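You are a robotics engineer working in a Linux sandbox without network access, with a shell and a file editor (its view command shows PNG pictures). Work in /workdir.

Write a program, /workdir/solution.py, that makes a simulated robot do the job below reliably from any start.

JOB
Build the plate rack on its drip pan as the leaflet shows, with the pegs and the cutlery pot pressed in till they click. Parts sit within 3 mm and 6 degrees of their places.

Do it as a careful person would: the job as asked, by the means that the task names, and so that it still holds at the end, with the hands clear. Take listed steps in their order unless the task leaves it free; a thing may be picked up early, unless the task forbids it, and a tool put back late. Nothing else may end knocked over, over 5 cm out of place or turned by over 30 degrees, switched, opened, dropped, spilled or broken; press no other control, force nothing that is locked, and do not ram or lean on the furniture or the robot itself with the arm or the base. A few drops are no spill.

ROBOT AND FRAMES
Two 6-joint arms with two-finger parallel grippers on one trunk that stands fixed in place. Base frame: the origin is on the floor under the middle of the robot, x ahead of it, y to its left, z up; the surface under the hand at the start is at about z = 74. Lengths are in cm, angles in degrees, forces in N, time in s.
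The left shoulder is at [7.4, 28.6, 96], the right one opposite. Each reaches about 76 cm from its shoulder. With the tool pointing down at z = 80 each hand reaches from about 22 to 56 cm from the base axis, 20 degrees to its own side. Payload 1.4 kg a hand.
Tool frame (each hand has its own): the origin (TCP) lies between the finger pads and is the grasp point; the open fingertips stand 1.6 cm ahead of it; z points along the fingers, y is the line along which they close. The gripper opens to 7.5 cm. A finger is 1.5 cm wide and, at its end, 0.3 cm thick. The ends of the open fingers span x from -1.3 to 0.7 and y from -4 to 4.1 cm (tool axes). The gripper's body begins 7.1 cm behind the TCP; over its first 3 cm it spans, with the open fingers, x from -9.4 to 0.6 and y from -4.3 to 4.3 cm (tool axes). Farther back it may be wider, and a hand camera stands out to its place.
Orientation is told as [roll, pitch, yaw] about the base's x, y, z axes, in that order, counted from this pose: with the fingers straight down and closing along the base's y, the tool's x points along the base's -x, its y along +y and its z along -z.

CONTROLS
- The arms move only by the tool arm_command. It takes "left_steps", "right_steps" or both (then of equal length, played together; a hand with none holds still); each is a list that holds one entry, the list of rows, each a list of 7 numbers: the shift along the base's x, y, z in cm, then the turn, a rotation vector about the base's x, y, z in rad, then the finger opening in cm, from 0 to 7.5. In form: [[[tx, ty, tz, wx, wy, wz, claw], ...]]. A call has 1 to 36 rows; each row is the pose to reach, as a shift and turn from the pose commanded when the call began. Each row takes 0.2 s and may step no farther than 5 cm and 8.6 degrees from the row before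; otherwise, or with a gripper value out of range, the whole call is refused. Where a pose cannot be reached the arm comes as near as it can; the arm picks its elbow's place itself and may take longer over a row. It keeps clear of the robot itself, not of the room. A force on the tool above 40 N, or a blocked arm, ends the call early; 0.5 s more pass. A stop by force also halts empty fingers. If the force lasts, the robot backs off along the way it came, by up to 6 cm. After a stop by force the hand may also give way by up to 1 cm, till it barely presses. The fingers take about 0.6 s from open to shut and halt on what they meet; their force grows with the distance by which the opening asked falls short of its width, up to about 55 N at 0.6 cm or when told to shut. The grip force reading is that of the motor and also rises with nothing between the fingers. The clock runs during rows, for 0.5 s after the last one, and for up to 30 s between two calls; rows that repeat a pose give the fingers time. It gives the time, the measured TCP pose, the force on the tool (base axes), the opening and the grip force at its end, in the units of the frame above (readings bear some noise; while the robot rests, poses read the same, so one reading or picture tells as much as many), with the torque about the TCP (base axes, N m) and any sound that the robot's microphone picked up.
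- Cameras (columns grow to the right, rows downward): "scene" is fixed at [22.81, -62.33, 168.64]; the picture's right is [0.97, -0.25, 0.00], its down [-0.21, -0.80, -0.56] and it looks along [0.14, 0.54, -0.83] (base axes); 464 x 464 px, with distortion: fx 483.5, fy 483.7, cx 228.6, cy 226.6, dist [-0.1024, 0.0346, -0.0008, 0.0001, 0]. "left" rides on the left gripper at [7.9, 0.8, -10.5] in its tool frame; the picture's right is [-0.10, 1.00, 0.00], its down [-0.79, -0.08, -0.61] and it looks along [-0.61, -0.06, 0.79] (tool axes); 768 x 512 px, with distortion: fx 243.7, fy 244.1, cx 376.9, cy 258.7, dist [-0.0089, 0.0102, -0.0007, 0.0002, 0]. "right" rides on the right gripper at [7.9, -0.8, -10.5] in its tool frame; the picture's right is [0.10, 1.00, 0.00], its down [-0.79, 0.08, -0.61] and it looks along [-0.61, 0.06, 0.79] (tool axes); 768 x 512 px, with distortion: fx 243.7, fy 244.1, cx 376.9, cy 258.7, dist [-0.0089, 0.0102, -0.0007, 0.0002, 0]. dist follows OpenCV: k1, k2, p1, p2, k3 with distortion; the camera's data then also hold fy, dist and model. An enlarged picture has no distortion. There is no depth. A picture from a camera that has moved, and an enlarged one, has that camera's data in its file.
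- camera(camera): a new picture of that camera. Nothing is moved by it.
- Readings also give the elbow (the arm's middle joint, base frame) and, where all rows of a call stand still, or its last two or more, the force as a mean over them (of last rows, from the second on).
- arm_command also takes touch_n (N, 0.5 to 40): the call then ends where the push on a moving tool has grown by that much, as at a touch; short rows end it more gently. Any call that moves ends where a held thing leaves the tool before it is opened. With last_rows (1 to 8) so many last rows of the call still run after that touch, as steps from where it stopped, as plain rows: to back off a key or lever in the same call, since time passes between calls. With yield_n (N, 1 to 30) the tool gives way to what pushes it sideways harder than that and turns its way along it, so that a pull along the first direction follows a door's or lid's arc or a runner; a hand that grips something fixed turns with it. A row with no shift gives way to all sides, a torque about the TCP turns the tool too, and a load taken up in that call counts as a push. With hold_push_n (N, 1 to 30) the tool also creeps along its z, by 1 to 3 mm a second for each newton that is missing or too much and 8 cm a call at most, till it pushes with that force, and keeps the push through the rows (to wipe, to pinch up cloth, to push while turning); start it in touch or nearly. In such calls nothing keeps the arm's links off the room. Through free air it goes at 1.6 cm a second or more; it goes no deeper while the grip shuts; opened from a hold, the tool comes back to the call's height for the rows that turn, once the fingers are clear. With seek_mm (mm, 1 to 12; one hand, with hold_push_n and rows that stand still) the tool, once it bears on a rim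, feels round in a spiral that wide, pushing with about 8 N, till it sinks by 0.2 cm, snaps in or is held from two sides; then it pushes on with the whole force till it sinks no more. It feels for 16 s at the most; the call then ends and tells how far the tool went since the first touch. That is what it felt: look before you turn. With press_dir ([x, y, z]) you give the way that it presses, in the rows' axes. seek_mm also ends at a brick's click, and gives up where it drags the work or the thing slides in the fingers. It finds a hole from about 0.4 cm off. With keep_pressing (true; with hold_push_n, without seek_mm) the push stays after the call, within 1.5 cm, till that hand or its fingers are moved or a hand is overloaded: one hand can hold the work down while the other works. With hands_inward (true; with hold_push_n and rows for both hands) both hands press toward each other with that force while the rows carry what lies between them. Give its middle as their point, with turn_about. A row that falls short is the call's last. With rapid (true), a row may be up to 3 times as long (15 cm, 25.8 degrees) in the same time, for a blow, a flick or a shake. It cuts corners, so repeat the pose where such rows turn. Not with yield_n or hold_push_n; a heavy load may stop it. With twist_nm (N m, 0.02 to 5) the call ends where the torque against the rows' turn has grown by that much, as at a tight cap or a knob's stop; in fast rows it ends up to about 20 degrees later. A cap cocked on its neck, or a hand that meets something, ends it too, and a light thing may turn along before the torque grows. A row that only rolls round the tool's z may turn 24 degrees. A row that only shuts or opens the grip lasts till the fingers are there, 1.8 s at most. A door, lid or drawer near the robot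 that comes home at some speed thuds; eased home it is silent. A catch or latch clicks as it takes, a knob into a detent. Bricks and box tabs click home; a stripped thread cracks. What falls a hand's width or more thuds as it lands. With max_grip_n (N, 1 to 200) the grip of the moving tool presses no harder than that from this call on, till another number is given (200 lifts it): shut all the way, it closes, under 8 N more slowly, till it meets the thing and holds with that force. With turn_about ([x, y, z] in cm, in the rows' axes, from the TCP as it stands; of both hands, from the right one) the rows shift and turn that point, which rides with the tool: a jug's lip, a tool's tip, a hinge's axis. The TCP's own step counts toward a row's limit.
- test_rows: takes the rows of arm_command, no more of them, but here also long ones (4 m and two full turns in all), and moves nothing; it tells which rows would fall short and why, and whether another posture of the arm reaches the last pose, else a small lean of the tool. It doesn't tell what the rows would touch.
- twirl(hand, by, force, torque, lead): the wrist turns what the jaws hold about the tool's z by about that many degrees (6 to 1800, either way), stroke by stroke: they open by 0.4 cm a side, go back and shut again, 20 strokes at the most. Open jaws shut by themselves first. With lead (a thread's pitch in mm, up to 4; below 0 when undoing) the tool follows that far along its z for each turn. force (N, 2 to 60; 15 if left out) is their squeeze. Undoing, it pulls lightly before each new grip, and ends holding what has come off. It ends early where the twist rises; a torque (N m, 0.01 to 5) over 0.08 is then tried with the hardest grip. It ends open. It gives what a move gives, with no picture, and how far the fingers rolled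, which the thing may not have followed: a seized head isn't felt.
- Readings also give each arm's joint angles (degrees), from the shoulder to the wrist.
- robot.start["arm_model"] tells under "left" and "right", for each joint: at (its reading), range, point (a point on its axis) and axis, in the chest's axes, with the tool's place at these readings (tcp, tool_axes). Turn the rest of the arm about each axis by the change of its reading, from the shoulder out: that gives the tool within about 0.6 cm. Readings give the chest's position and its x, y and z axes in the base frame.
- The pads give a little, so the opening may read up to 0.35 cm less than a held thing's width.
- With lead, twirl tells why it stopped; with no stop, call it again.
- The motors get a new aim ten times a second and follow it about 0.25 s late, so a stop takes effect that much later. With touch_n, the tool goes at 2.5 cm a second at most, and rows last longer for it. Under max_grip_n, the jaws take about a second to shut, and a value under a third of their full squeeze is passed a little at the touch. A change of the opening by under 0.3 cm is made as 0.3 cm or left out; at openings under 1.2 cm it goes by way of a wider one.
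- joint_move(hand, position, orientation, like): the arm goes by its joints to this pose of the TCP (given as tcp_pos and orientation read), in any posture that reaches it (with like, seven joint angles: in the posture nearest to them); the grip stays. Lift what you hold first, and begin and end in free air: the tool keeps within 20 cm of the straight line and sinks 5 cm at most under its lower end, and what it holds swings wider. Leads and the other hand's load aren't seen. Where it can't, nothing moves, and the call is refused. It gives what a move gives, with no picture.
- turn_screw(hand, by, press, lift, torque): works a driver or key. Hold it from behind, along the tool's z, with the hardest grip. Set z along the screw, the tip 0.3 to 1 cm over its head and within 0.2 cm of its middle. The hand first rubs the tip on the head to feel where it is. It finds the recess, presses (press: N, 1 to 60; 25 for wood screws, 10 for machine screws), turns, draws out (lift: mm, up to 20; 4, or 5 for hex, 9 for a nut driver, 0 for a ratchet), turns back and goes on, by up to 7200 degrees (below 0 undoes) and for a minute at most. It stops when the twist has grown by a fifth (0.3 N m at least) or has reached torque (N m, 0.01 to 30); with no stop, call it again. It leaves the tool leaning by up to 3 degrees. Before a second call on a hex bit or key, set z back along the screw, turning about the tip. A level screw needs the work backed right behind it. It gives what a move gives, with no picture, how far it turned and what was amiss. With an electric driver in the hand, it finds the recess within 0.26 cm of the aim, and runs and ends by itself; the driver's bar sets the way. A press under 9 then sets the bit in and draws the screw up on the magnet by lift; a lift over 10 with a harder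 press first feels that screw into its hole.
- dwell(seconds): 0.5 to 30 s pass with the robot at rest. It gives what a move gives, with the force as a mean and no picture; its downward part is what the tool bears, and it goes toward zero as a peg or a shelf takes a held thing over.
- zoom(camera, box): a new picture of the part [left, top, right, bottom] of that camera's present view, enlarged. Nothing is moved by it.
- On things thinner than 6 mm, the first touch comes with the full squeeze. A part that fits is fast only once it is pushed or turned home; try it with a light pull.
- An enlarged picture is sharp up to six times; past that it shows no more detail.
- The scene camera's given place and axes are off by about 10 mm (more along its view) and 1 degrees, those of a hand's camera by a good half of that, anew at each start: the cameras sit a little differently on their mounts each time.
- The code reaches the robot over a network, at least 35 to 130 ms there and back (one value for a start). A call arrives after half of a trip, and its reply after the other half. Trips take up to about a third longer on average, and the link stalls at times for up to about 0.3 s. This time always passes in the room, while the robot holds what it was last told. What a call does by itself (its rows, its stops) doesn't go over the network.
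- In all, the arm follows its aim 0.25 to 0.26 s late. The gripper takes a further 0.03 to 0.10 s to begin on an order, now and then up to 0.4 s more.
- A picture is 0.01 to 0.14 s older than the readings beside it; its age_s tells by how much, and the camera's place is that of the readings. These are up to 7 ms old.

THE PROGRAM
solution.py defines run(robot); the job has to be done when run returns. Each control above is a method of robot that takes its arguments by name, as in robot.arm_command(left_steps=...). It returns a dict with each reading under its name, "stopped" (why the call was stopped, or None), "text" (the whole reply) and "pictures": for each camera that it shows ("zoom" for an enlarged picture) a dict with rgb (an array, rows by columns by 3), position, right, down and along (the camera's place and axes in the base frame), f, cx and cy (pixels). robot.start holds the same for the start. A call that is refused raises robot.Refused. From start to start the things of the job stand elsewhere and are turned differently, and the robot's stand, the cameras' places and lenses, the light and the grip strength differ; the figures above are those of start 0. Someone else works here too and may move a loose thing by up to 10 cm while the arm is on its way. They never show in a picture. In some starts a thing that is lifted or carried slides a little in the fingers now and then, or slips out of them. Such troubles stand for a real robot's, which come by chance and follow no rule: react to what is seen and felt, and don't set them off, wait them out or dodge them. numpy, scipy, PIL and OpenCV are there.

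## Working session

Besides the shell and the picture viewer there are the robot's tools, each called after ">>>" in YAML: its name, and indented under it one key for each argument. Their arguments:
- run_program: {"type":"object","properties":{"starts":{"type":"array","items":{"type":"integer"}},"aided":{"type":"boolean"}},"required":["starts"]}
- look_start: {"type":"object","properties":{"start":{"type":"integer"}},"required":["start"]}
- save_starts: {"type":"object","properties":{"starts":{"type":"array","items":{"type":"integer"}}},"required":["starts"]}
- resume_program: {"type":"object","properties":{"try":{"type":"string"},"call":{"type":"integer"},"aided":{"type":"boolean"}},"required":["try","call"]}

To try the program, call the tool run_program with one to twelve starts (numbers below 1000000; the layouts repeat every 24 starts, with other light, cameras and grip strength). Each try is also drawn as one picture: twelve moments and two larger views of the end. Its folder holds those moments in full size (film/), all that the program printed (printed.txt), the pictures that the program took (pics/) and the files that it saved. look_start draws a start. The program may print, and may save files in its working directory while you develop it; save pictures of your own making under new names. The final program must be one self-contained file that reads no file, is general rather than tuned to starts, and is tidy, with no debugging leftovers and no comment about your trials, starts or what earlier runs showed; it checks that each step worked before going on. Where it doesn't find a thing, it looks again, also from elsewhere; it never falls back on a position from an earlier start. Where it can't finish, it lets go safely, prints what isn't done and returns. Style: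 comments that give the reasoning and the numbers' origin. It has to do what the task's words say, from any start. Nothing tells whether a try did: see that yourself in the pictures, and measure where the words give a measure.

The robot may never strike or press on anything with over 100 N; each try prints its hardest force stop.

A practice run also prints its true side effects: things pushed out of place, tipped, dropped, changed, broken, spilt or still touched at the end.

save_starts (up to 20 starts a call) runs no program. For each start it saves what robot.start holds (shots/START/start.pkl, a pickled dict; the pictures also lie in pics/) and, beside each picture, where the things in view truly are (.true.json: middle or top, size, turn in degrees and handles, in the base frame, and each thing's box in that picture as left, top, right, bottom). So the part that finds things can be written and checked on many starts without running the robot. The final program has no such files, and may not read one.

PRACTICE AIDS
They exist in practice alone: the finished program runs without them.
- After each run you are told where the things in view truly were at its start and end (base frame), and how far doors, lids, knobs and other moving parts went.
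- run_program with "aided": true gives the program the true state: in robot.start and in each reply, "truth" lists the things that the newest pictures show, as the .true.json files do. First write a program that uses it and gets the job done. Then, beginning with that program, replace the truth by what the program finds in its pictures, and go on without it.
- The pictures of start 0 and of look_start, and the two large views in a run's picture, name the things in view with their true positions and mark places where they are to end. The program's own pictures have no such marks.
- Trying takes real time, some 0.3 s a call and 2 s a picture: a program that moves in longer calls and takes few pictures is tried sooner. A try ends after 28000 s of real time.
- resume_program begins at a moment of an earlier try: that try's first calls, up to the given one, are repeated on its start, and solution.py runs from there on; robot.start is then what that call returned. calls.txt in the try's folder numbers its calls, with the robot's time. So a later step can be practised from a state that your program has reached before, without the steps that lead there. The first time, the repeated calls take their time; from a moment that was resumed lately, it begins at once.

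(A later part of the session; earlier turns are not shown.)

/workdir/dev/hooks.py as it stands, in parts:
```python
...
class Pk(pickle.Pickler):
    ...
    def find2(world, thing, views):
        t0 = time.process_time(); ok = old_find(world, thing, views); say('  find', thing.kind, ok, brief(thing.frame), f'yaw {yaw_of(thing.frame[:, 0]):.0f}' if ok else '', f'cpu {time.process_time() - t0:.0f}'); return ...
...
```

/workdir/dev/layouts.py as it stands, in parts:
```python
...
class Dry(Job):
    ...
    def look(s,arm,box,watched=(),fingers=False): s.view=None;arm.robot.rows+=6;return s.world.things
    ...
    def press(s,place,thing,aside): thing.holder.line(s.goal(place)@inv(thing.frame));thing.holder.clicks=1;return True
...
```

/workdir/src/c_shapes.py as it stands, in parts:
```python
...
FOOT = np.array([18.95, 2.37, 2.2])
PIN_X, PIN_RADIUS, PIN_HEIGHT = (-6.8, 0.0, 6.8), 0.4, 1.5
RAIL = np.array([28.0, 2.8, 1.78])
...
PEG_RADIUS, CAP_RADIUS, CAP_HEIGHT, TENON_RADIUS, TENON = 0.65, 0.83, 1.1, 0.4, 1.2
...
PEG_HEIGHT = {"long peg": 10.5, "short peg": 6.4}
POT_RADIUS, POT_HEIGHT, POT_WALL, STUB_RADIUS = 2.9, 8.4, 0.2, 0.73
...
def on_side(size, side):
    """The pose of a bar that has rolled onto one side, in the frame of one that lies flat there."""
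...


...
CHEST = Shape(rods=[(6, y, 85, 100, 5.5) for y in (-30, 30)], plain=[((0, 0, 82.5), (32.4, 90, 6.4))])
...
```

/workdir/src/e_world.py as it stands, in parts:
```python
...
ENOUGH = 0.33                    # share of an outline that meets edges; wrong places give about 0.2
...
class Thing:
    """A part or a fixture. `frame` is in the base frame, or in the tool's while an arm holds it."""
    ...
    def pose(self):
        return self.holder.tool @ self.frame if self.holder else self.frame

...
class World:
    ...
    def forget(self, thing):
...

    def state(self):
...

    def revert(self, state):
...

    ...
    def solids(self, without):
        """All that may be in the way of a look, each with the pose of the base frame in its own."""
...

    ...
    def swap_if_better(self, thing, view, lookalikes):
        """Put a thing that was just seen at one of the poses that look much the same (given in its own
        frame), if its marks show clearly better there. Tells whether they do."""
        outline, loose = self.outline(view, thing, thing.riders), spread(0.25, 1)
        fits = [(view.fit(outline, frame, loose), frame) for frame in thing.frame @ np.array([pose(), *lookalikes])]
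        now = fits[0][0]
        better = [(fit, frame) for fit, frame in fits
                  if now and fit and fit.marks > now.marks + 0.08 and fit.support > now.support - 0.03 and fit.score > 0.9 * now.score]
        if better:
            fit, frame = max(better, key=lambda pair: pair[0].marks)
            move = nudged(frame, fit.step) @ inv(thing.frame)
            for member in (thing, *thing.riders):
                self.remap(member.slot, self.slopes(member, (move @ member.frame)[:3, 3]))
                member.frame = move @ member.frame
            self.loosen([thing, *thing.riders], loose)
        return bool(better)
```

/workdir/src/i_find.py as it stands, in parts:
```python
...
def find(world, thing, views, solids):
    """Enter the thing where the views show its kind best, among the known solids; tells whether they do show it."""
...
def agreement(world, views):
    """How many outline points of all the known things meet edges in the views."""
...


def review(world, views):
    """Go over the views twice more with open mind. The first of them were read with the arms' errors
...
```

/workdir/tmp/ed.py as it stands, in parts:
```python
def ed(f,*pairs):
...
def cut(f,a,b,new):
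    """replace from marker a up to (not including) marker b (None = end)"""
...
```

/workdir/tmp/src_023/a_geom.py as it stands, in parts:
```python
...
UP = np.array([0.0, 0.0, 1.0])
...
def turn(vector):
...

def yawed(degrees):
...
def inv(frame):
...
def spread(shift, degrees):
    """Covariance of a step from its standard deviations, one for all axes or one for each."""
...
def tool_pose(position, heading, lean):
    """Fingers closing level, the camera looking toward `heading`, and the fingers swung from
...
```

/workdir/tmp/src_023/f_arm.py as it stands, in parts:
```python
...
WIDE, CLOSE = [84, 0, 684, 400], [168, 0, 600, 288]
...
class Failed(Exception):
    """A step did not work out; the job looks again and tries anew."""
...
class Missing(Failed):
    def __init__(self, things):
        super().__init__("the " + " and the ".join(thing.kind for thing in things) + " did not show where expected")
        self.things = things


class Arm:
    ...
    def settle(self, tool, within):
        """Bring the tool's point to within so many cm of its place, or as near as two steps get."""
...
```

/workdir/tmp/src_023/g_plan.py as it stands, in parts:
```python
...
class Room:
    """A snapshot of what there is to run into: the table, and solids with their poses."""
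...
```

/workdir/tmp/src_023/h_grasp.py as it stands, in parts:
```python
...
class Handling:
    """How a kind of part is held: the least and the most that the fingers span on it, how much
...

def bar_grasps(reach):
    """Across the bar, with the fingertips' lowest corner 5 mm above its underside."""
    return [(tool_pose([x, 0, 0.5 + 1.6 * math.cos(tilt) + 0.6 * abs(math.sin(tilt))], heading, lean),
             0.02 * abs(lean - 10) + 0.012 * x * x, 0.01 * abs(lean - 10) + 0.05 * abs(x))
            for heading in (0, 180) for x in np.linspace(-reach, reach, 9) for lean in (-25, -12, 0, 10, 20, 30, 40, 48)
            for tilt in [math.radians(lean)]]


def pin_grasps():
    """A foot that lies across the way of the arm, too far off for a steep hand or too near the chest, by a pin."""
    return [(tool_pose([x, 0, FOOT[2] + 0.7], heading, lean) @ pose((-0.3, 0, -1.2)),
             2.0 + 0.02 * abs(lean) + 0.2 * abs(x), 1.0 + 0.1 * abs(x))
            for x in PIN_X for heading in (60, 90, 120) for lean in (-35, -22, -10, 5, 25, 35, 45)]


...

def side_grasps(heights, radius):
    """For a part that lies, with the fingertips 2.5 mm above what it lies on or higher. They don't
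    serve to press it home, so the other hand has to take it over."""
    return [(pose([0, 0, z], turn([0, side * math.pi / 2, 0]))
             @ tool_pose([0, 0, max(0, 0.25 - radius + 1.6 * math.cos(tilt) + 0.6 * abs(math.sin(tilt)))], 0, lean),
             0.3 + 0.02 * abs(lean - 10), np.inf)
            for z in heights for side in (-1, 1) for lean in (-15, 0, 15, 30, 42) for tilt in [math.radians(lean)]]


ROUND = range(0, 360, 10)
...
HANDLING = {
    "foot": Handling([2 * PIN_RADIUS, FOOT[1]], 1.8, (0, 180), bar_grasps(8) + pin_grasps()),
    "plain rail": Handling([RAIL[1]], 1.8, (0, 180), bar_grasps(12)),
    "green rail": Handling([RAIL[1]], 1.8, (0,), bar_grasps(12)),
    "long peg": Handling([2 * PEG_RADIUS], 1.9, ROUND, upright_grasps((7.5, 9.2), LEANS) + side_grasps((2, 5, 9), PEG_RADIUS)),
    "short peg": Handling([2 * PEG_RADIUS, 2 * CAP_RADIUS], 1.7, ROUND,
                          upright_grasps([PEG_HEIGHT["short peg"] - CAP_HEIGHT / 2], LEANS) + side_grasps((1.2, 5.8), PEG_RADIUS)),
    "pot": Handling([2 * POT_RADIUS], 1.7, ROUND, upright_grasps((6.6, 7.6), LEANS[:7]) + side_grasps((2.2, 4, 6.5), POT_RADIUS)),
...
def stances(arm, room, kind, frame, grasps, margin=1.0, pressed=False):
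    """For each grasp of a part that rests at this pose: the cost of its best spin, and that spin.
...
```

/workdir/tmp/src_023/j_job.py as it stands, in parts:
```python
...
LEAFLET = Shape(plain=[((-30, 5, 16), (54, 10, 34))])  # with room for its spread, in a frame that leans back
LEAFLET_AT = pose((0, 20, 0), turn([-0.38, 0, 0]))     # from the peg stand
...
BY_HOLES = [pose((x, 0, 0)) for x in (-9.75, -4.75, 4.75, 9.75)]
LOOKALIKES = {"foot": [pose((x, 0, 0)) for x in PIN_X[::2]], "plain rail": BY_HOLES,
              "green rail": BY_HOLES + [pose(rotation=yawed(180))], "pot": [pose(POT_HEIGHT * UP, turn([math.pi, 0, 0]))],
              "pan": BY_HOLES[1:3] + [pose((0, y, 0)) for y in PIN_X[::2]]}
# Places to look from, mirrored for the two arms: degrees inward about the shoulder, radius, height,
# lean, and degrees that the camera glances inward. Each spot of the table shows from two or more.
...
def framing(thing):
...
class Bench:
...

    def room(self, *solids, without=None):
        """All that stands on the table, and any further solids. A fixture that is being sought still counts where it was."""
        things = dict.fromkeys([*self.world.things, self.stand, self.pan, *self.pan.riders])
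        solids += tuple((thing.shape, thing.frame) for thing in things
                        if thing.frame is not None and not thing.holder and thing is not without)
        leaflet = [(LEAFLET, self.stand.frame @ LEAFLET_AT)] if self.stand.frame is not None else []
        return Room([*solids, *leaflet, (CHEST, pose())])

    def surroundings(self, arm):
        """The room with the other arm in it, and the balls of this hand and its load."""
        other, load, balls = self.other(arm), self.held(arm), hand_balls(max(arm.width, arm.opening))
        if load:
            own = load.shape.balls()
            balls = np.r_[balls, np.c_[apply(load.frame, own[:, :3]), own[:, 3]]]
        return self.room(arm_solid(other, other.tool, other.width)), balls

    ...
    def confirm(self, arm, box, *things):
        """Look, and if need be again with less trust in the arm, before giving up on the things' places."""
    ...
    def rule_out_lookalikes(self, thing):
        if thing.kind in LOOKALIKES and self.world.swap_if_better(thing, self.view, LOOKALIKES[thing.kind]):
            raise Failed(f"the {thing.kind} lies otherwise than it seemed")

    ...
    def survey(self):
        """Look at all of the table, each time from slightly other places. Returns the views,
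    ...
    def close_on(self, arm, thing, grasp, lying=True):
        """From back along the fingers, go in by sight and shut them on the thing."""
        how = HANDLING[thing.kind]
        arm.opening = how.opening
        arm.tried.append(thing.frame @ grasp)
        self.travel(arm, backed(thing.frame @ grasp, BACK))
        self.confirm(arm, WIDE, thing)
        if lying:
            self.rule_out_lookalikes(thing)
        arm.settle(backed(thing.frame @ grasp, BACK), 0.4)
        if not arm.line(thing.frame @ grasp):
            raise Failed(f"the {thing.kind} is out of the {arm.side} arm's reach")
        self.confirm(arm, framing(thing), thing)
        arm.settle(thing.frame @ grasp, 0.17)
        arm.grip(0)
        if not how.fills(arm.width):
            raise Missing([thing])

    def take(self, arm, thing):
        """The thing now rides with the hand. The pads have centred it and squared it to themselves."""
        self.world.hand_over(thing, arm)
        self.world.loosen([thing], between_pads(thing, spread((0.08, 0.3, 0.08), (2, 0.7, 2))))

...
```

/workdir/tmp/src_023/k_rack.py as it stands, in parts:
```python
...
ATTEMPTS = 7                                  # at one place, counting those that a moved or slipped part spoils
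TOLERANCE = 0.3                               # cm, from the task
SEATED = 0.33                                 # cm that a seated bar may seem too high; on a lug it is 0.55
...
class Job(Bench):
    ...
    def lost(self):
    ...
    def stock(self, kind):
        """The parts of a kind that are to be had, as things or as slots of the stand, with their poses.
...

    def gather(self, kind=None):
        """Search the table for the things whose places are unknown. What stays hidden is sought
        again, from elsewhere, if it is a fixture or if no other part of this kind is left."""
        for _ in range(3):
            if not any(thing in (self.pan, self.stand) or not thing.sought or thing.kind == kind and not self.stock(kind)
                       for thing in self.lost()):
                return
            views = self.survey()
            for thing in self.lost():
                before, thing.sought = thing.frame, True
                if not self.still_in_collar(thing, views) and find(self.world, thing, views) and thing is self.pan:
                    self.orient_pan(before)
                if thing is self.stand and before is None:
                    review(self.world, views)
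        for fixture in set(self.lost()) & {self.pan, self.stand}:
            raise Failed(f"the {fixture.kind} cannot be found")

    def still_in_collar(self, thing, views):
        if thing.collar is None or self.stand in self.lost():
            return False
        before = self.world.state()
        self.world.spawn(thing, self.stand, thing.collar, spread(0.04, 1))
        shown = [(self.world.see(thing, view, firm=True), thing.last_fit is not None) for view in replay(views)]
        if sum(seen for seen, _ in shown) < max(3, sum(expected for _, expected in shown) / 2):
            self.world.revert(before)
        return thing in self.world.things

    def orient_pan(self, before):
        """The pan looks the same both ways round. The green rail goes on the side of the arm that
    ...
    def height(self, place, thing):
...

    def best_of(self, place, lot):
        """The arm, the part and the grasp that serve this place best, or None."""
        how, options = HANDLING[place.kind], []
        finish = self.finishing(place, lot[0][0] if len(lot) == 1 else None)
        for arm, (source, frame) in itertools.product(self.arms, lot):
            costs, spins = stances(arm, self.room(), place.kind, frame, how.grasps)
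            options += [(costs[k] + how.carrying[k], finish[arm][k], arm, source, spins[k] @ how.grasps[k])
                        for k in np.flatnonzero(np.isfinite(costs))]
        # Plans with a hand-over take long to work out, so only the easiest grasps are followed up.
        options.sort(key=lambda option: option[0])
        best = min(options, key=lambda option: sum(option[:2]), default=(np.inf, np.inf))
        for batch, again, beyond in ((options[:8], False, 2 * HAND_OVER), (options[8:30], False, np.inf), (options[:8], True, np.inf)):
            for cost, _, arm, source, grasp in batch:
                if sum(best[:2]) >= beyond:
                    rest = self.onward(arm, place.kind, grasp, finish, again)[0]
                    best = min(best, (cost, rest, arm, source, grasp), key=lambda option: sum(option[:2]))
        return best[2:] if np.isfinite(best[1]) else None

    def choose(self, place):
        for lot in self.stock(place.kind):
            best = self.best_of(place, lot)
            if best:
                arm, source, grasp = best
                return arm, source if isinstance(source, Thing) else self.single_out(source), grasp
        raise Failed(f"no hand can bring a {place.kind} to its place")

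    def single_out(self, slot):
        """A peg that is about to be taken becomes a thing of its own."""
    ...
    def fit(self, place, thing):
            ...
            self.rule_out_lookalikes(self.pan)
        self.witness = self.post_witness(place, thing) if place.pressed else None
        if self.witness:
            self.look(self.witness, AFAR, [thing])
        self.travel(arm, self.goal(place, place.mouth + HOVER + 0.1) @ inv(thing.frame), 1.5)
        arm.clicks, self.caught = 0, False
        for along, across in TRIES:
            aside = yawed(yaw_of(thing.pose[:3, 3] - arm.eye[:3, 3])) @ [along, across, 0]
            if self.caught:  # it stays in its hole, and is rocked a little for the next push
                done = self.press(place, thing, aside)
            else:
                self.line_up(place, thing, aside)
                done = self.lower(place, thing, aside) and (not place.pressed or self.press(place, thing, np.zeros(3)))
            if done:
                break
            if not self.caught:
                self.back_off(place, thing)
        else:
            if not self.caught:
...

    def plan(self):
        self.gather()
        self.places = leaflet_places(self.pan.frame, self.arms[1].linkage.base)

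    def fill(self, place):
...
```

```bash
cd /workdir; cat src/a_geom.py src/b_kin.py; cat dev/hooks.py; cat dev/build.py dev/lib.py
```

```text
import itertools
import math

import cv2
import numpy as np
from scipy import ndimage
from scipy.linalg import block_diag
from scipy.sparse.csgraph import dijkstra
from scipy.spatial.distance import cdist
from scipy.spatial.transform import Rotation

# ---------------------------------------------------------------------------------------------
# Poses are 4 x 4 matrices (cm). A step is a shift and a rotation vector (rad), six numbers.
# ---------------------------------------------------------------------------------------------

UP = np.array([0.0, 0.0, 1.0])
FINGERS_DOWN = np.diag([-1.0, 1.0, -1.0])  # the tool's axes at orientation [0, 0, 0]


def pose(position=(0, 0, 0), rotation=None):
    out = np.eye(4)
    out[:3, 3] = position
    if rotation is not None:
        out[:3, :3] = rotation
    return out


def turn(vector):
    return cv2.Rodrigues(np.array(vector, float))[0]


def yawed(degrees):
    return turn([0, 0, math.radians(degrees)])


def yaw_of(vector):
    return math.degrees(math.atan2(vector[1], vector[0]))


def wrap(degrees, period=360):
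    return (degrees + period / 2) % period - period / 2


def norm(vector):
    return np.linalg.norm(vector, axis=-1)


def unit(vector):
    return vector / (norm(vector)[..., None] + 1e-12)


def angle_between(a, b):
    return math.degrees(math.atan2(norm(np.cross(a, b)), np.dot(a, b)))


def inv(frame):
    return pose(-frame[:3, :3].T @ frame[:3, 3], frame[:3, :3].T)


def apply(frame, points):
    return np.asarray(points, float) @ frame[:3, :3].T + frame[:3, 3]


def raised(frame, height):
    return pose(height * UP) @ frame


def nudged(frame, step):
    """The frame shifted and turned about its own origin, in its parent's axes."""
    return pose(frame[:3, 3] + step[:3], turn(step[3:]) @ frame[:3, :3])


def gap(frame, start):
    """The step that nudged() needs to get from start to frame."""
    return np.r_[frame[:3, 3] - start[:3, 3], Rotation.from_matrix(frame[:3, :3] @ start[:3, :3].T).as_rotvec()]


def aligned(frame, axis, direction):
    """The frame turned the shortest way till its axis number `axis` has this direction."""
    pivot = unit(np.cross(frame[:3, axis], direction))
    return nudged(frame, np.r_[0, 0, 0, pivot * math.radians(angle_between(frame[:3, axis], direction))])


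def carried(lever):
    """The matrix that takes a small step of a rigid body at one point to the point `lever` away."""
    out = np.eye(6)
    out[:3, 3:] = np.cross(np.eye(3), lever).T
    return out


def in_axes(frame):
    """The matrix that takes a step from the frame's axes to its parent's."""
    return block_diag(frame[:3, :3], frame[:3, :3])


def spread(shift, degrees):
    """Covariance of a step from its standard deviations, one for all axes or one for each."""
    return np.diag(np.r_[np.broadcast_to(shift, 3), np.radians(np.broadcast_to(degrees, 3))] ** 2)


def tool_pose(position, heading, lean):
    """Fingers closing level, the camera looking toward `heading`, and the fingers swung from
    straight down toward that heading by `lean` (degrees)."""
    return pose(position, yawed(heading) @ turn([0, -math.radians(lean), 0]) @ FINGERS_DOWN)


# ---------------------------------------------------------------------------------------------
# Arm kinematics
# ---------------------------------------------------------------------------------------------

class Linkage:
    """One arm in closed form, sized from robot.start["arm_model"]. Its methods also take stacks.

    Joint vectors (rad) are alike for both arms: azimuth, shoulder, elbow, wrist pitch, wrist
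    swing and roll, the last two being zero with the camera on the robot's side of the hand."""

    def __init__(self, model, chest):
        point = np.array(model["point"]) + chest
        axis = np.array(model["axis"])
        tcp, tool_z = np.array(model["tcp"]) + chest, -axis[6] * np.sign(axis[6][2])
        self.base = np.r_[point[0][:2], point[1][2]]
        self.offset = norm(point[1] - self.base)
        self.upper, self.fore = norm(point[3] - point[1]), norm(point[4] - point[3])
        wrist = point[5] + axis[5] * ((point[4] - point[5]) @ axis[5])
        self.neck = norm(wrist - point[4])
        self.length = (tcp - wrist) @ tool_z
        self.crank = norm(tcp - wrist - self.length * tool_z)
        self.kink = math.radians(model["at"][3] - angle_between(point[3] - point[1], point[4] - point[3]))
        self.limits = np.radians(np.delete(model["range"], 2, axis=0))
        self.limits[0] = np.sort(self.limits[0] * axis[0][2])
        self.limits[2, 0] = max(self.limits[2, 0], self.kink + 0.15)  # a straight elbow is no use
        self.limits[4] -= math.pi / 2

    def chain(self, q):
        """The tool's pose, and a point on and the direction of each joint's axis."""
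        q = np.moveaxis(q, -1, 0)[..., None]
        out = np.cos(q[0]) * [1, 0, 0] + np.sin(q[0]) * [0, 1, 0]
        side = np.cos(q[0]) * [0, 1, 0] - np.sin(q[0]) * [1, 0, 0]

        def along(angle):
            return out * np.sin(angle) + UP * np.cos(angle)

        shoulder = self.base + self.offset * out
        elbow = shoulder + self.upper * along(q[1])
        pitch = elbow + self.fore * along(q[1] + q[2] - self.kink)
        neck, hinge = along(q[1] + q[2] + q[3]), along(q[1] + q[2] + q[3] - math.pi / 2)
        wrist = pitch + self.neck * neck
        z = neck * np.cos(q[4]) + side * np.sin(q[4])
        unrolled = side * np.cos(q[4]) - neck * np.sin(q[4])
        x = -hinge * np.cos(q[5]) + unrolled * np.sin(q[5])
        y = unrolled * np.cos(q[5]) + hinge * np.sin(q[5])
        tool = np.tile(np.eye(4), z.shape[:-1] + (1, 1))
        tool[..., :3, :] = np.stack([x, y, z, wrist + self.length * z + self.crank * x], -1)
        return (tool, np.stack([self.base + 0 * z, shoulder, elbow, pitch, wrist, wrist], -2),
                np.stack([UP + 0 * z, side, side, side, hinge, z], -2))

    def joints(self, tool):
        """The joint vector with the elbow up that gives this pose; the elbow is straight if none does."""
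        x, y, z, tcp = np.moveaxis(tool[..., :3, :], -1, 0)
        wrist = tcp - self.length * z - self.crank * x - self.base
        out = unit(wrist * [1, 1, 0])
        neck = np.arctan2((z * out).sum(-1), z[..., 2]) % math.tau
        swing = np.arcsin(np.clip(out[..., 0] * z[..., 1] - out[..., 1] * z[..., 0], -1, 1))
        far = norm(wrist[..., :2]) - self.offset - self.neck * np.sin(neck)
        high = wrist[..., 2] - self.neck * np.cos(neck)
        bend = np.arccos(np.clip((far ** 2 + high ** 2 - self.upper ** 2 - self.fore ** 2)
                                 / (2 * self.upper * self.fore), -1, 1))
        shoulder = np.arctan2(far, high) - np.arctan2(self.fore * np.sin(bend), self.upper + self.fore * np.cos(bend))
        hinge = UP * np.sin(neck)[..., None] - out * np.cos(neck)[..., None]
        roll = np.arctan2((y * hinge).sum(-1), -(x * hinge).sum(-1))
        elbow = bend + self.kink
        return np.stack([np.arctan2(out[..., 1], out[..., 0]), shoulder, elbow, neck - shoulder - elbow, swing, roll], -1)

    def slack(self, q):
        """Degrees to the nearest joint limit."""
        return np.degrees(np.minimum(q - self.limits[:, 0], self.limits[:, 1] - q).min(-1))

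    def jacobian(self, q):
        """The tool's step for a turn of each joint."""
        tool, points, axes = self.chain(q)
        return np.c_[np.cross(axes, tool[:3, 3] - points), axes].T

    def push_torques(self, q, force, through):
        """N m on each joint from an upward force (N) on the line through a point."""
        _, points, axes = self.chain(q)
        return (np.cross(through - points, force * UP) * axes).sum(-1) / 100

    def weight_torques(self, q):
        """N m on each joint, from rough masses (kg): only their run over the postures matters."""
        tool, points, axes = self.chain(q)
        roll_axis = points[..., 5, :] + 5.5 * tool[..., :3, 2]
        loads = [(1.0, points[..., 1:3, :].mean(-2), 1), (0.5, points[..., 2, :], 1),
                 (0.7, points[..., 2:4, :].mean(-2), 2), (0.35, points[..., 3, :], 2), (0.5, points[..., 4, :], 3),
                 (0.95, roll_axis + 0.6 * tool[..., :3, 0], 5)]
        return sum((np.cross(at[..., None, :] - points, -0.0981 * mass * UP) * axes).sum(-1) * (np.arange(6) <= last)
                   for mass, at, last in loads)


# ======================================================================= development hooks
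import os, re, copy, traceback, pickle, time, io
np.set_printoptions(precision=2, suppress=True, linewidth=170)
LOG = open('log.txt', 'w'); CALLS = []
def say(*a): print(*a, file=LOG, flush=True)
def deg(s): return s * [1, 1, 1, 57.3, 57.3, 57.3]
class Tap:
    def __init__(s, r, n=0): s.r = r; s.start = r.start; s.Refused = r.Refused; s.n = n; s.truth = r.start.get('truth'); s.t = 0
    def __getattr__(s, name):
        def call(**k):
            out = getattr(s.r, name)(**k); s.n += 1; s.truth = out.get('truth') or s.truth; s.t = out.get('t', s.t)
            CALLS.append((name, k, {a: b for a, b in out.items() if a != 'pictures'}))
            for p in (out.get('pictures') or {}).values(): s.pic = p
            snd = [l for l in out['text'].split('\n') if re.search('sound|heard|click|thud|short|slid|slip|reach', l)]
            if out.get('stopped') or snd: say(f'  [{s.n}] STOP/SOUND', out.get('stopped'), snd)
            return out
        return call
class Pk(pickle.Pickler):
    def persistent_id(s, o):
        if isinstance(o, Tap): return ('tap',)
        if isinstance(o, View): return ('view',)
        if isinstance(o, type) and globals().get(o.__name__) is o and o.__module__ == Thing.__module__: return ('class', o.__name__)
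        if isinstance(o, Shape):
            for k, v in SHAPES.items():
                if v is o: return ('shape', k)
def dumps(o):
    f = io.BytesIO(); Pk(f, 2).dump(o); return f.getvalue()
def loads(b, robot=None):
    class U(pickle.Unpickler):
        def persistent_load(s, p): return {'tap': lambda: robot, 'view': lambda: None, 'class': lambda: globals()[p[1]], 'shape': lambda: SHAPES[p[1]]}[p[0]]()
    return U(io.BytesIO(b)).load()
def draw(world, view, things=None):
    im = view.rgb.copy()
    for t in things or world.things:
        rows = world.outline(view, t)(t.pose)
        for p in view.project(apply(t.pose, rows[:, :3])): cv2.circle(im, tuple(int(x) for x in np.round(p * 4)), 3, (255, 0, 0) if t.holder else (0, 0, 255), -1, cv2.LINE_AA, 2)
    return im
def brief(x):
    if isinstance(x, Arm): return x.side
    if isinstance(x, Thing): return x.kind
    if isinstance(x, Place): return x.name
    if isinstance(x, np.ndarray) and x.shape == (4, 4): return f'{x[:3, 3].round(1)}z{x[:3, 2].round(2)}'
    if isinstance(x, tuple): return '(' + ' '.join(map(brief, x)) + ')'
    if isinstance(x, (dict, list)): return '..'
    return str(x)
def install(tap):
    os.makedirs('look', exist_ok=True); os.makedirs('snap', exist_ok=True); look = Bench.look; see = World.see; line = []
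    def see2(self, thing, view, astray=None, riders=(), firm=False):
        ok = see(self, thing, view, astray, riders, firm); f = thing.last_fit
        if f: line.append(f'{"RK" if riders else thing.kind[:2]}{"*" if thing.holder else ""}{"+" if ok else "-"}{f.support*100:.0f}/{f.marks*100:.0f}:{norm(f.step[:3]):.2f}{"!" if f.surprise > GATE else ""}')
        return ok
    def look2(self, arm, *a, **k):
        del line[:]; pre = dumps(self); out = look(self, arm, *a, **k); n = tap.n
        say(f'  [{n}] look {arm.side[0]}', ' '.join(line))
        cv2.imwrite(f'look/{n:04d}.jpg', draw(self.world, self.view)[:, :, ::-1], [1, 88])
        pic = dict(tap.pic); pic['rgb'] = cv2.imencode('.jpg', pic['rgb'], [1, 96])[1]
        pickle.dump(dict(pre=pre, post=dumps(self), pic=pic, side=arm.side, truth=tap.truth, args=dumps((a, k))), open(f'look/{n:04d}.pkl', 'wb'))
        return out
    Bench.look = look2; World.see = see2
    def trace(cls, name, snap=False, after=None):
        old = getattr(cls, name)
        def new(self, *a, **k):
            name in ('line_up', 'lower', 'press', 'back_off', 'accept') or say(f'[{tap.n}] t{tap.t:.0f} {name}', *map(brief, a)); t0 = time.process_time()
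            if snap:
                open(f'snap/{tap.n:04d}_{name}.pkl', 'wb').write(dumps(self)); pickle.dump(CALLS, open('calls.pkl', 'wb'))
            out = old(self, *a, **k); dt = time.process_time() - t0
            if out is not None or after: say(f'   {name} ->', brief(out), after(self, *a) if after else '', f'cpu {dt:.0f}' if dt > 5 else '')
            return out
        setattr(cls, name, new)
    off = lambda self, place, thing, *a: str(self.offsets(place, thing).round(2).tolist()) + f' tilt {angle_between(thing.pose[:3, 2], UP):.1f} F {thing.holder.force if thing.holder else ""}'
    trace(Job, 'fetch', True); trace(Job, 'fit', True, off); trace(Job, 'choose'); trace(Job, 'secure_pot', True); trace(Job, 'overlook'); trace(Job, 'post_witness', False, lambda self, place, thing: brief(self.other(thing.holder).tool)); trace(Job, 'recover', True); trace(Job, 'inspect', True); trace(Bench, 'set_down', True); trace(Bench, 'lose'); trace(Bench, 'survey', True)
    trace(Bench, 'pick', False, lambda self, arm, thing, grasp: f'inhand {deg(gap(inv(thing.frame), grasp))} w {arm.width}')
    trace(Bench, 'pass_over', True, lambda self, thing, m, grasp: f'inhand {deg(gap(inv(thing.frame), grasp))} w {thing.holder.width}')
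    for name in 'line_up', 'lower', 'press', 'back_off', 'accept': trace(Job, name, False, off)
    push = Arm.push
    def push2(self, tool, force, through):
        push(self, tool, force, through); say(f'  [{tap.n}] push {force} miss {deg(gap(self.tool, tool))} F {self.force}')
    Arm.push = push2
    steer = Arm.steer
    def steer2(self, tool, free=True):
        m0 = gap(self.tool, tool)[:3]; steer(self, tool, free)
        if not self.load.any(): say(f'  [{tap.n}] steer{"" if free else "*"} {m0} -> {gap(self.tool, tool)[:3]} F {self.force} play {np.degrees(self.errors[6]):.2f}')
    Arm.steer = steer2
    swap = World.swap_if_better
    def swap2(self, thing, view, l):
        out = swap(self, thing, view, l)
        if out: say('  SWAPPED', thing.kind, brief(thing.frame))
        return out
    World.swap_if_better = swap2
    recover = Job.recover; tap.troubles = 0
    def recover2(self, *a, **k):
        tap.troubles += 1
        if tap.troubles > OPT.get('troubles', 99) or time.time() > T0 + 60 * OPT.get('minutes', 999): raise KeyboardInterrupt
        return recover(self, *a, **k)
    Job.recover = recover2
    fetch = Job.fetch
    def fetch2(self, place):
        if time.time() > T0 + 60 * OPT.get('minutes', 999): raise KeyboardInterrupt
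        return fetch(self, place)
    Job.fetch = fetch2
    places = leaflet_places
    globals()['leaflet_places'] = lambda *a: [p for p in places(*a) if not p.pressed or re.search(OPT.get('only', ''), p.name)]
    old_find = find
    def find2(world, thing, views):
        t0 = time.process_time(); ok = old_find(world, thing, views); say('  find', thing.kind, ok, brief(thing.frame), f'yaw {yaw_of(thing.frame[:, 0]):.0f}' if ok else '', f'cpu {time.process_time() - t0:.0f}'); return ok
    globals()['find'] = find2
real_run = run; T0 = time.time()
def run(robot):
    RESUME = OPT.get('resume'); tap = Tap(robot, int(os.path.basename(RESUME)[:4]) if RESUME else 0); install(tap)
    try:
        if RESUME:
            job = loads(open(RESUME, 'rb').read(), tap); Job.__new__ = lambda cls, *a: job if a else object.__new__(cls); Job.__init__ = lambda *a: None
            if job.places: Job.plan = lambda self: None
        real_run(tap)
    except BaseException:
        say(traceback.format_exc()); print(traceback.format_exc()[-500:])
    pickle.dump(CALLS, open('calls.pkl', 'wb')); print('end', tap.n, 'calls', round(tap.t), 's', round((time.time() - T0) / 60), 'min')
import sys,glob
src=''.join(open(f).read() for f in sorted(glob.glob('/workdir/src/[a-z]_*.py')))
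mode=sys.argv[1];opt=dict(a.split('=',1) for a in sys.argv[2:]);opt={k:int(v) if v.isdigit() else v for k,v in opt.items()}
if 'resume' in opt: opt['resume']=glob.glob('/workdir/'+opt['resume'])[0]
if mode!='final':
    src+=open('/workdir/dev/hooks.py').read()+f'OPT={opt!r}\n'
open('/workdir/solution.py','w').write(src);compile(src,'s','exec');print(mode,len(src.splitlines()),'lines',opt)
import glob,sys,pickle,time,json,io,os
sys.path.insert(0,'/workdir/dev')
from mont import mont
for _f in sorted(glob.glob('/workdir/src/[a-z]_*.py')):
    exec(compile(open(_f).read(),_f,'exec'),globals())
np.set_printoptions(precision=2,suppress=True,linewidth=190)
def loads(b, robot=None):
    class U(pickle.Unpickler):
        def persistent_load(s, p): return {'tap': lambda: robot, 'view': lambda: None, 'class': lambda: globals()[p[1]], 'shape': lambda: SHAPES[p[1]]}[p[0]]()
    return U(io.BytesIO(b)).load()
def rundir(r): return sorted(glob.glob(f'/workdir/runs/*{r}'))[-1]
def shot(r,n):
    D=pickle.load(open(f'{rundir(r)}/look/{n:04d}.pkl','rb'));D['pic']['rgb']=cv2.imdecode(D['pic']['rgb'],1);return D
Shape.ceiling=np.inf;Arm.tried=();Thing.collar=None
```

```bash
cd /workdir; cat dev/resurvey.py; echo ------; cat dev/layouts.py; echo -----; cat tmp/sv35.py; cat tmp/ed.py; cat dev/dbg.py; diff tmp/src_023/i_find.py src/i_find.py | head -5; cat tmp/src_023/i_find.py | sed -n 1,200p | wc -l
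```

```text
from dbg import *
def survey_of(run,first=0):
    """job after the survey that starts at call `first`, with its views"""
    ns=[int(f[-8:-4]) for f in sorted(glob.glob(rundir(run)+'/look/*.pkl'))];ns=[n for n in ns if n>first]
    later=[int(os.path.basename(f)[:4]) for f in sorted(glob.glob(rundir(run)+'/snap/*.pkl'))];end=min([n for n in later if n>first]+[9999])
    Ds=[shot(run,n) for n in ns if n<=end];job=loads(Ds[-1]['post']);views=[]
    for n,D in zip(ns,Ds):
        a=[a for a in loads(D['post']).arms if a.side==D['side']][0];arm=[x for x in job.arms if x.side==D['side']][0]
        v=View(D['pic'],a.eye);v.arm,v.q,v.n=arm,a.q,n;v.cover_gripper(a.mount,a.width,.2);views.append(v)
    return job,views,Ds[-1]['truth']
def trace():
    see=World.see;line=[]
    def see2(self,thing,view,astray=None,riders=(),firm=False):
        ok=see(self,thing,view,astray,riders,firm);f=thing.last_fit
        if f: line.append(f'{getattr(view,"n","")}{view.arm.side[0]}{"+" if ok else "-"}{f.support*100:.0f}/{f.marks*100:.0f}:{norm(f.step[:3]):.2f}')
        return ok
    World.see=see2;return line
if __name__=='__main__':
    job,views,truth=survey_of(sys.argv[1],int(sys.argv[2]) if len(sys.argv)>2 else 0);line=trace();old=rating
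    def rating(world,thing,vs):
        del line[:];r=old(world,thing,vs)
        if r>.25: print('    cand %.2f'%r,thing.frame[:3,3],'%.0f'%yaw_of(thing.frame[:,0]),' '.join(line))
        del line[:];return r
    import lib;lib.rating=rating
    for t in job.lost():
        ok=find(job.world,t,views);print(t.kind,ok,t.frame[:3,3],' '.join(line));del line[:]
    for k,T,_ in truth_things(truth): print('truth',k,T[:3,3],round(yaw_of(T[:,0])))
    for a in job.arms: print(a.side,'off',np.degrees(a.errors[OFFSETS]),'sag',np.degrees(a.errors[SAG]),'base',deg(a.errors[BASE]),'mount',deg(a.errors[MOUNT]))
    ims=[draw(job.world,v) for v in replay(views)];mont(ims[:int(os.environ.get('N',20))],'/workdir/tmp/a.png',4,.5,[v.n for v in views])
------
from surv import *
class Sim:
    """perfect kinematic robot"""
    def __init__(s,start):
        s.start=dict(start,pictures=pickle.load(open('/workdir/shots/1/start.pkl','rb'))['pictures']);s.Refused=ZeroDivisionError;s.T={k:pose(start[k+'_tcp_pos'],Rotation.from_euler('xyz',start[k+'_orientation'],degrees=True).as_matrix()@FINGERS_DOWN) for k in('left','right')};s.w={'left':7.5,'right':7.5};s.rows=0;s.holdw=1
    def arm_command(s,**k):
        for side in s.T:
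            if side+'_steps' in k:
                rows=np.array(k[side+'_steps'][0]);P=[pose()]+[pose(r[:3],turn(r[3:6])) for r in rows];s.rows+=len(rows)+2.5
                for a,b in zip(P,P[1:]): g=gap(b,a);assert norm(g[:3])<5 and norm(g[3:])<.15,g
                assert len(rows)<=36
                s.T[side]=nudged(s.T[side],rows[-1,:6]);s.w[side]=max(rows[-1,6],s.holdw)
        out={'text':'','stopped':None}
        for side,T in s.T.items():
            out.update({side+'_tcp_pos':T[:3,3],side+'_orientation':Rotation.from_matrix(T[:3,:3]@FINGERS_DOWN).as_euler('xyz',degrees=True),side+'_grip_width':s.w[side],side+'_ft_force':[0,0,0]})
        return out
def desc(g): return f'x{g[0,3]:.0f}z{g[2,3]:.1f}l{math.degrees(math.acos(-g[2,2])):.0f}'
class Dry(Job):
    def gather(s,*a): pass
    def inspect(s): pass
    def look(s,arm,box,watched=(),fingers=False): s.view=None;arm.robot.rows+=6;return s.world.things
    def close_on(s,arm,thing,grasp,**k):
        arm.robot.holdw=max(HANDLING[thing.kind].widths)-.1;s.log.append(f'{thing.kind[0]}:{arm.side[0].upper()}{desc(grasp)}');super().close_on(arm,thing,grasp)
    def press(s,place,thing,aside): thing.holder.line(s.goal(place)@inv(thing.frame));thing.holder.clicks=1;return True
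    def lower(s,place,thing,aside): thing.holder.line(s.goal(place)@inv(thing.frame));return True
    def post_witness(s,place,thing):
        o=super().post_witness(place,thing)
        if not o: s.log.append('NOWITNESS');return
        t=s.goal(place)[:3,3]+3*UP;a,b=t-o.eye[:3,3],t-thing.holder.eye[:3,3];s.wit.append(f'{abs(wrap(yaw_of(a)-yaw_of(b))):.0f}/{angle_between(a,UP)-90:.0f}/{norm(a):.0f}');return o
    def descend(s,thing,frame,reach): thing.holder.line(raised(frame,-1.8)@inv(thing.frame));s.log.append(f'SET{(inv(s.stand.frame)@frame)[:2,3].round(1)}'.replace(' ','_'))
    def pass_over(s,*a): s.log.append('=>');super().pass_over(*a)
    def recover(s,t,put_back=False): s.log.append(f'TROUBLE {t}');raise t
World.swap_if_better=lambda *a:False
def layout(s,rng=None):
    D=load(s);job=Dry(Sim(D['start']));job.log=[];job.wit=[];w=job.world;tr=truth_things(D['truth'])
    T=pickle.load(open(f'/workdir/tmp/pot{s}.pkl','rb'))[0];T=aligned(T,2,unit(T[:3,2]*[1,1,0]));T[2,3]=76.9+.8*(s not in(0,2,3,4));tr.append(('pot',T,0))
    for t in job.kit:
        i=[k for k,_,_ in tr].index(t.kind);t.frame=tr.pop(i)[1]
        for a in job.arms: a.given_mount=pose((7.9,0,-10.5),np.array([[0,1,0],[-.79,0,-.61],[-.61,0,.79]]).T)
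        if t.kind in('foot','plain rail','green rail'): t.frame[2,3]=max(t.frame[2,3],74)
        w.enter(t,spread(.1,.5))
    if rng is not None:
        shift=pose((*rng.uniform(-4,4,2),0))
        for t in job.kit: t.frame=shift@t.frame
        pot=job.kit[-1]
        for _ in range(200):
            c=apply(job.stand.frame,(*rng.uniform([-35,-15],[22,25]),0));F=pose((*c[:2],77.7),yawed(rng.uniform(0,360)))@pose((-4.2,0,0),turn([0,math.pi/2,0]))
            if 22<c[0]<60 and c[1]>-55 and job.room(without=pot).distance(apply(F,np.linspace((0,0,1),(0,0,7.4),6))).min()>2.85: pot.frame=F;break
        g=job.kit[2]
        if rng.random()<.4: g.frame=g.frame@pose(rotation=yawed(180))
    job.orient_pan(None)
    return job
if __name__=='__main__':
    for s in map(int,sys.argv[1:]):
        job=layout(s%12,np.random.default_rng(s) if s>11 else None);t0=time.time()
        try: job.plan();job.secure_pot();[job.fill(p) for p in job.places];job.clear_off()
        except Failed as e: job.log.append(f'FAILED {e}')
        f=lambda T,k=0:f'({T[0,3]:.0f},{T[1,3]:.0f},{yaw_of(T[:,k]):.0f})'
        print(s,f(job.pan.frame),' '.join(x for i,x in enumerate(job.log) if x[0] not in 'ls' or int(x[-2:].replace('l',''))>45),'cpu',round(time.time()-t0),'t',round(job.arms[0].robot.rows*.2),'\n   ',*job.wit,flush=True)
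-----
import sys;sys.path.insert(0,'/workdir/dev')
from resurvey import *
run=sys.argv[1]
job,views,truth=survey_of(run,0)
post=loads(open(sorted(glob.glob(rundir(run)+'/snap/*_fetch.pkl'))[0],'rb').read())
for v in views: v.arm=post.arms[v.arm.side=='right']
for a in post.arms: print(a.side,'off',np.degrees(a.errors[OFFSETS]),'sag',np.degrees(a.errors[SAG]),'base',deg(a.errors[BASE]),'mount',deg(a.errors[MOUNT]))
ims=[draw(post.world,v) for v in replay(views)];mont(ims[:12],'/workdir/tmp/a.png',3,.62,[v.n for v in views])
def ed(f,*pairs):
    p='/workdir/'+(f if '.' in f else 'src/'+f+'.py');s=open(p).read()
    for a,b in zip(pairs[::2],pairs[1::2]):
        assert s.count(a)==1,(f,s.count(a),a)
        s=s.replace(a,b)
    open(p,'w').write(s)
def cut(f,a,b,new):
    """replace from marker a up to (not including) marker b (None = end)"""
    p='/workdir/'+(f if '.' in f else 'src/'+f+'.py');s=open(p).read();assert s.count(a)==1,(f,s.count(a),a)
    i=s.index(a);j=s.index(b,i) if b else len(s)
    open(p,'w').write(s[:i]+new+s[j:])
from lib import *
def draw(world,view,things=None):
    im=view.rgb.copy()
    for t in things or world.things:
        rows=world.outline(view,t)(t.pose)
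        for p in view.project(apply(t.pose,rows[:,:3])): cv2.circle(im,tuple(int(x) for x in np.round(p*4)),3,(255,0,0) if t.holder else (0,0,255),-1,cv2.LINE_AA,2)
    return im
def truth_things(truth):
    out=[];pegs=[]
    for t in truth:
        n=t['name'];c=np.array(t['centre']);k={'drip pan':'pan','rack foot':'foot'}.get(n,n)
        if 'peg' in k: pegs.append((k,c,t['yaw']));continue
        h={'pan':.7,'foot':1.85}.get(k,.9)
        out.append((k,pose(c-[0,0,h],yawed(t['yaw']+(90 if k=='foot' else 0))),t['tilt']))
    L=np.array([c for k,c,_ in pegs if k=='long peg'])
    if len(L)==8:
        u=np.linalg.svd(L[:,:2]-L[:,:2].mean(0))[2][0];u=u*-np.sign(u[1]);R=yawed(yaw_of(u))
        out.append(('stand',pose(np.r_[L[:,:2].mean(0),74]-R@[0,9.375,0],R),0))
    return out
def deg(s): return s*[1,1,1,57.3,57.3,57.3]
9a10,11
> RISES = np.arange(-0.4, 4.5, 0.6)          # cm from there to where a part may lie, up to the top of the rails
> CLUTTER = 64                               # of 255: how well lines meet edges or ridges by chance
12a15,38
> def edge_cues(plan):
191
```

```bash
cd /workdir/tmp; cat > e41.py <<'EOF'
from ed import *
ed('f_arm','''    def __init__(self, things):
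        super().__init__("the " + " and the ".join(thing.kind for thing in things) + " did not show where expected")
''','''    """The places of these things are in doubt, and they have to be sought anew."""

    def __init__(self, things, why=None):
        super().__init__(why or "the " + " and the ".join(thing.kind for thing in things) + " did not show where expected")
''')
cut('j_job','    def room(self','    def surroundings','''    def solids(self, things):
        """Those of the things that stand on the table, with their poses; and the leaflet and the robot's chest."""
        standing = [thing for thing in things if thing.frame is not None and not thing.holder]
        leaflet = [(LEAFLET, self.stand.frame @ LEAFLET_AT)] if self.stand in standing else []
        return [(thing.shape, thing.frame) for thing in standing] + leaflet + [(CHEST, pose())]

    def room(self, *solids, without=None):
        """All that is in the way, with any further solids. A fixture that is being sought still counts where it was."""
        things = dict.fromkeys([*self.world.things, self.stand, self.pan, *self.pan.riders])
        return Room([*solids, *self.solids(thing for thing in things if thing is not without)])

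''')
ed('j_job','''        for member in (thing, *thing.riders):
            self.world.forget(member)
        thing.sought = False
''','''        thing.searches, thing.given_up = 0, thing.given_up + [thing.pose[:3, 3]]
        for member in (thing, *thing.riders):
            self.world.forget(member)
''',
'''        if thing.kind in LOOKALIKES and self.world.swap_if_better(thing, self.view, LOOKALIKES[thing.kind]):
''','''        lookalikes = [other for other in LOOKALIKES[thing.kind] if (thing.frame @ other)[2, 2] > -0.9]  # none on its head
        if lookalikes and self.world.swap_if_better(thing, self.view, lookalikes):
''',
'''              "green rail": BY_HOLES + [pose(rotation=yawed(180))], "pot": [pose(POT_HEIGHT * UP, turn([math.pi, 0, 0]))],
              "pan": BY_HOLES[1:3] + [pose((0, y, 0)) for y in PIN_X[::2]]}
''','''              "green rail": BY_HOLES + [pose(rotation=yawed(180))], "pan": BY_HOLES[1:3] + [pose((0, y, 0)) for y in PIN_X[::2]],
              "pot": [pose(POT_HEIGHT * UP, turn([math.pi, 0, 0]))],
              **{kind: [pose((height - less) * UP, turn([math.pi, 0, 0])) for less in (0, TENON)] for kind, height in PEG_HEIGHT.items()}}
''',
'''        self.confirm(arm, framing(thing), thing)
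        arm.settle(thing.frame @ grasp, 0.17)
''','''        self.look(arm, framing(thing), [thing])
        if not thing.last_fit or thing.last_fit.support < ENOUGH:  # its outline will do here, where the fingers shade its marks
            self.confirm(arm, WIDE, thing)
        arm.settle(thing.frame @ grasp, 0.17)
''',
'spread((0.08, 0.3, 0.08), (2, 0.7, 2))','spread((0.08, 0.45, 0.08), (2, 0.7, 2))')
cut('k_rack','    def gather(self','    def still_in_collar','''    def take_stock(self):
        """Find the kit while the arms' errors are still unknown. An edge that is mistaken at the outset can hold the filter
        off the truth, so each fixture in turn is tried as the first, and what agrees best with the views is kept."""
        views, blank, outcomes = self.survey(), self.world.state(), []
        for fixtures in itertools.permutations(self.kit[:2]):
            for thing in fixtures:
                self.seek(thing, views)
            review(self.world, views)
            for thing in self.kit[2:]:
                self.seek(thing, views)
            outcomes.append((agreement(self.world, views), self.world.state()))
            self.world.revert(blank)
        self.world.revert(max(outcomes, key=lambda outcome: outcome[0])[1])

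    def gather(self, kind=None):
        """Search the table for the things whose places are unknown. What stays hidden is sought
        again, from elsewhere, if it is a fixture or if no other part of this kind is left."""
        for _ in range(SEARCHES):
            needed = [self.pan, self.stand] + [thing for thing in self.lost() if thing.kind == kind and not self.stock(kind)]
            if any(thing.searches < (SEARCHES if thing in needed else 1) for thing in self.lost()):
                views = self.survey()
                for thing in self.lost():
                    self.seek(thing, views)
        for fixture in set(self.lost()) & {self.pan, self.stand}:
            raise Failed(f"the {fixture.kind} cannot be found")

    def seek(self, thing, views):
        before, thing.searches = thing.frame, thing.searches + 1
        if thing in self.lost() and not self.still_in_collar(thing, views):
            if find(self.world, thing, views, self.solids(self.world.things)) and thing is self.pan:
                self.orient_pan(before)

''')
ed('k_rack','''TOLERANCE = 0.3 ''','''SEARCHES = 4                                  # of the whole table, for a thing that the job can't go on without
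FLUSH = 0.15                                  # cm over its seat; a peg stands 0.35 to 0.5 high till it clicks
TOLERANCE = 0.3 ''',
'''        raise Failed(f"no hand can bring a {place.kind} to its place")
''','''        loose = [thing for thing in self.world.things if thing.kind == place.kind and thing not in self.pan.riders]
        raise Missing(loose, f"no hand can bring a {place.kind} to its place")
''',
'''            if self.caught:  # it stays in its hole, and is rocked a little for the next push
                done = self.press(place, thing, aside)
''','''            if self.caught:  # it stays in its hole and is rocked a little; a peg's click may also have gone unheard
                done = self.press(place, thing, aside) or "peg" in place.kind and self.height(place, thing) < FLUSH
''',
'''    def plan(self):
        self.gather()
''','''    def plan(self):
        self.take_stock()
        self.gather()
''',
'''    def best_of(self, place, lot):
        """The arm, the part and the grasp that serve this place best, or None."""
''','''    def best_of(self, place, lot, aside):
        """The arm, the part and the grasp that serve this place best, or None. With `aside` the open
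        fingers come down that far off the part's middle, to miss something that lies beside it."""
''',
'''            costs, spins = stances(arm, self.room(), place.kind, frame, how.grasps)
''','''            costs, spins = stances(arm, self.room(), place.kind, frame, how.grasps @ pose((0, aside, 0)), 0.5 if aside else 1)
''',
'''        for lot in self.stock(place.kind):
            best = self.best_of(place, lot)
            if best:
                arm, source, grasp = best
                return arm, source if isinstance(source, Thing) else self.single_out(source), grasp
''','''        for lot, aside in itertools.product(self.stock(place.kind), (0, 0.65, -0.65)):
            best = self.best_of(place, lot, aside)
            if best:
                arm, source, grasp = best
                return arm, source if isinstance(source, Thing) else self.single_out(source), grasp @ pose((0, aside, 0))
''')
cut('h_grasp','def bar_grasps','def pin_grasps','''def from_above(x, heading, lean, tips):
    """A tool pose over the point x of a part's length, with the fingertips' lowest corner at the height `tips`."""
    tilt = math.radians(lean)
    return tool_pose([x, 0, tips + 1.6 * math.cos(tilt) + 0.6 * abs(math.sin(tilt))], heading, lean)


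def bar_grasps(reach):
    """Across the bar, with the fingertips 5 mm above its underside."""
    return [(from_above(x, heading, lean, 0.5), 0.02 * abs(lean - 10) + 0.012 * x * x, 0.01 * abs(lean - 10) + 0.05 * abs(x))
            for heading in (0, 180) for x in np.linspace(-reach, reach, 9) for lean in (-25, -12, 0, 10, 20, 30, 40, 48)]


def fallen_grasps(size, xs):
    """For a bar that lies on its side, clear of any pins. The other hand has to take it over."""
    return [(inv(on_side(size, side)) @ from_above(x, heading, lean, 0.6), 1 + 0.02 * abs(lean - 10), np.inf)
            for side in (-1, 1) for heading in (0, 180) for x in xs for lean in (-12, 10, 35)]


''')
cut('h_grasp','def side_grasps','ROUND = ','''def side_grasps(heights, radius):
    """For a round part that lies, with the fingertips 2.5 mm above what it lies on or higher.
    They don't serve to press it home, so the other hand has to take it over."""
    tools = [(from_above(0, 0, lean, max(-1.6, 0.25 - radius)), 0.3 + 0.02 * abs(lean - 10)) for lean in (-15, 0, 15, 30, 42)]
    return [(pose(z * UP, turn([0, side * math.pi / 2, 0])) @ tool, cost, np.inf)
            for z in heights for side in (-1, 1) for tool, cost in tools]


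''')
ed('h_grasp','bar_grasps(8) + pin_grasps()','bar_grasps(8) + pin_grasps() + fallen_grasps(FOOT, (-3.4, 3.4))',
'''    "plain rail": Handling([RAIL[1]], 1.8, (0, 180), bar_grasps(12)),
    "green rail": Handling([RAIL[1]], 1.8, (0,), bar_grasps(12)),
''','''    "plain rail": Handling(RAIL[1:], 1.8, (0, 180), bar_grasps(12) + fallen_grasps(RAIL, (-5, 0, 5))),
    "green rail": Handling(RAIL[1:], 1.8, (0,), bar_grasps(12) + fallen_grasps(RAIL, (-5, 0, 5))),
''',
'side_grasps((2, 5, 9), PEG_RADIUS)','side_grasps((1.2, 2.6, 4.8, 7, 8.4, 9.8), PEG_RADIUS)',
'side_grasps((1.2, 5.8), PEG_RADIUS)','side_grasps((1.2, 3, 5.8), PEG_RADIUS)')
ed('dev/hooks.py','def find2(world, thing, views):','def find2(world, thing, views, solids):','ok = old_find(world, thing, views);','ok = old_find(world, thing, views, solids);')
ed('dev/lib.py','Thing.collar=None','Thing.collar=None;Thing.searches=0;Thing.given_up=[]')
ed('dev/layouts.py','''    def gather(s,*a): pass
''','''    def gather(s,*a): pass
    def take_stock(s): pass
''')
EOF
python e41.py; cd ..; grep -n "def side_grasps" -A8 tmp/src_023/h_grasp.py; grep -h "SOUND" runs/023_*/log.txt | sed 's/.*SOUND//' | sort | uniq -c | sort -rn | head -20
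```

```text
52:def side_grasps(heights, radius):
53-    """For a part that lies, with the fingertips 2.5 mm above what it lies on or higher. They don't
54-    serve to press it home, so the other hand has to take it over."""
55-    return [(pose([0, 0, z], turn([0, side * math.pi / 2, 0]))
56-             @ tool_pose([0, 0, max(0, 0.25 - radius + 1.6 * math.cos(tilt) + 0.6 * abs(math.sin(tilt)))], 0, lean),
57-             0.3 + 0.02 * abs(lean - 10), np.inf)
58-            for z in heights for side in (-1, 1) for lean in (-15, 0, 15, 30, 42) for tilt in [math.radians(lean)]]
59-
60-
    112  None ['heard: snap']
      2  stopped in row 4 (left hand): the force on the tool passed its limit at 41 N (the readings are from after the stop); the commanded pose is now the measured one []
      1  stopped in row 7 (right hand): the held thing left the tool; the commanded pose is now the measured one []
      1  stopped in row 7 (left hand): the held thing left the tool; the commanded pose is now the measured one []
      1  stopped in row 7 (left hand): the force on the tool passed its limit at 42 N (the readings are from after the stop); the commanded pose is now the measured one []
      1  stopped in row 6 (right hand): the held thing left the tool; the commanded pose is now the measured one []
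      1  stopped in row 5 (left hand): the held thing left the tool; the commanded pose is now the measured one []
      1  stopped in row 4 (left hand): the held thing left the tool; the commanded pose is now the measured one []
      1  stopped in row 4 (left hand): the force on the tool passed its limit at 48 N (the readings are from after the stop); the commanded pose is now the measured one []
      1  None ['heard: thud, thud']
      1  None ["left hand out of reach, approached as far as the arm can: row 13 (row 13: the arm would meet the robot's body; short by 0.6 cm and 2.0 degrees)"]
```

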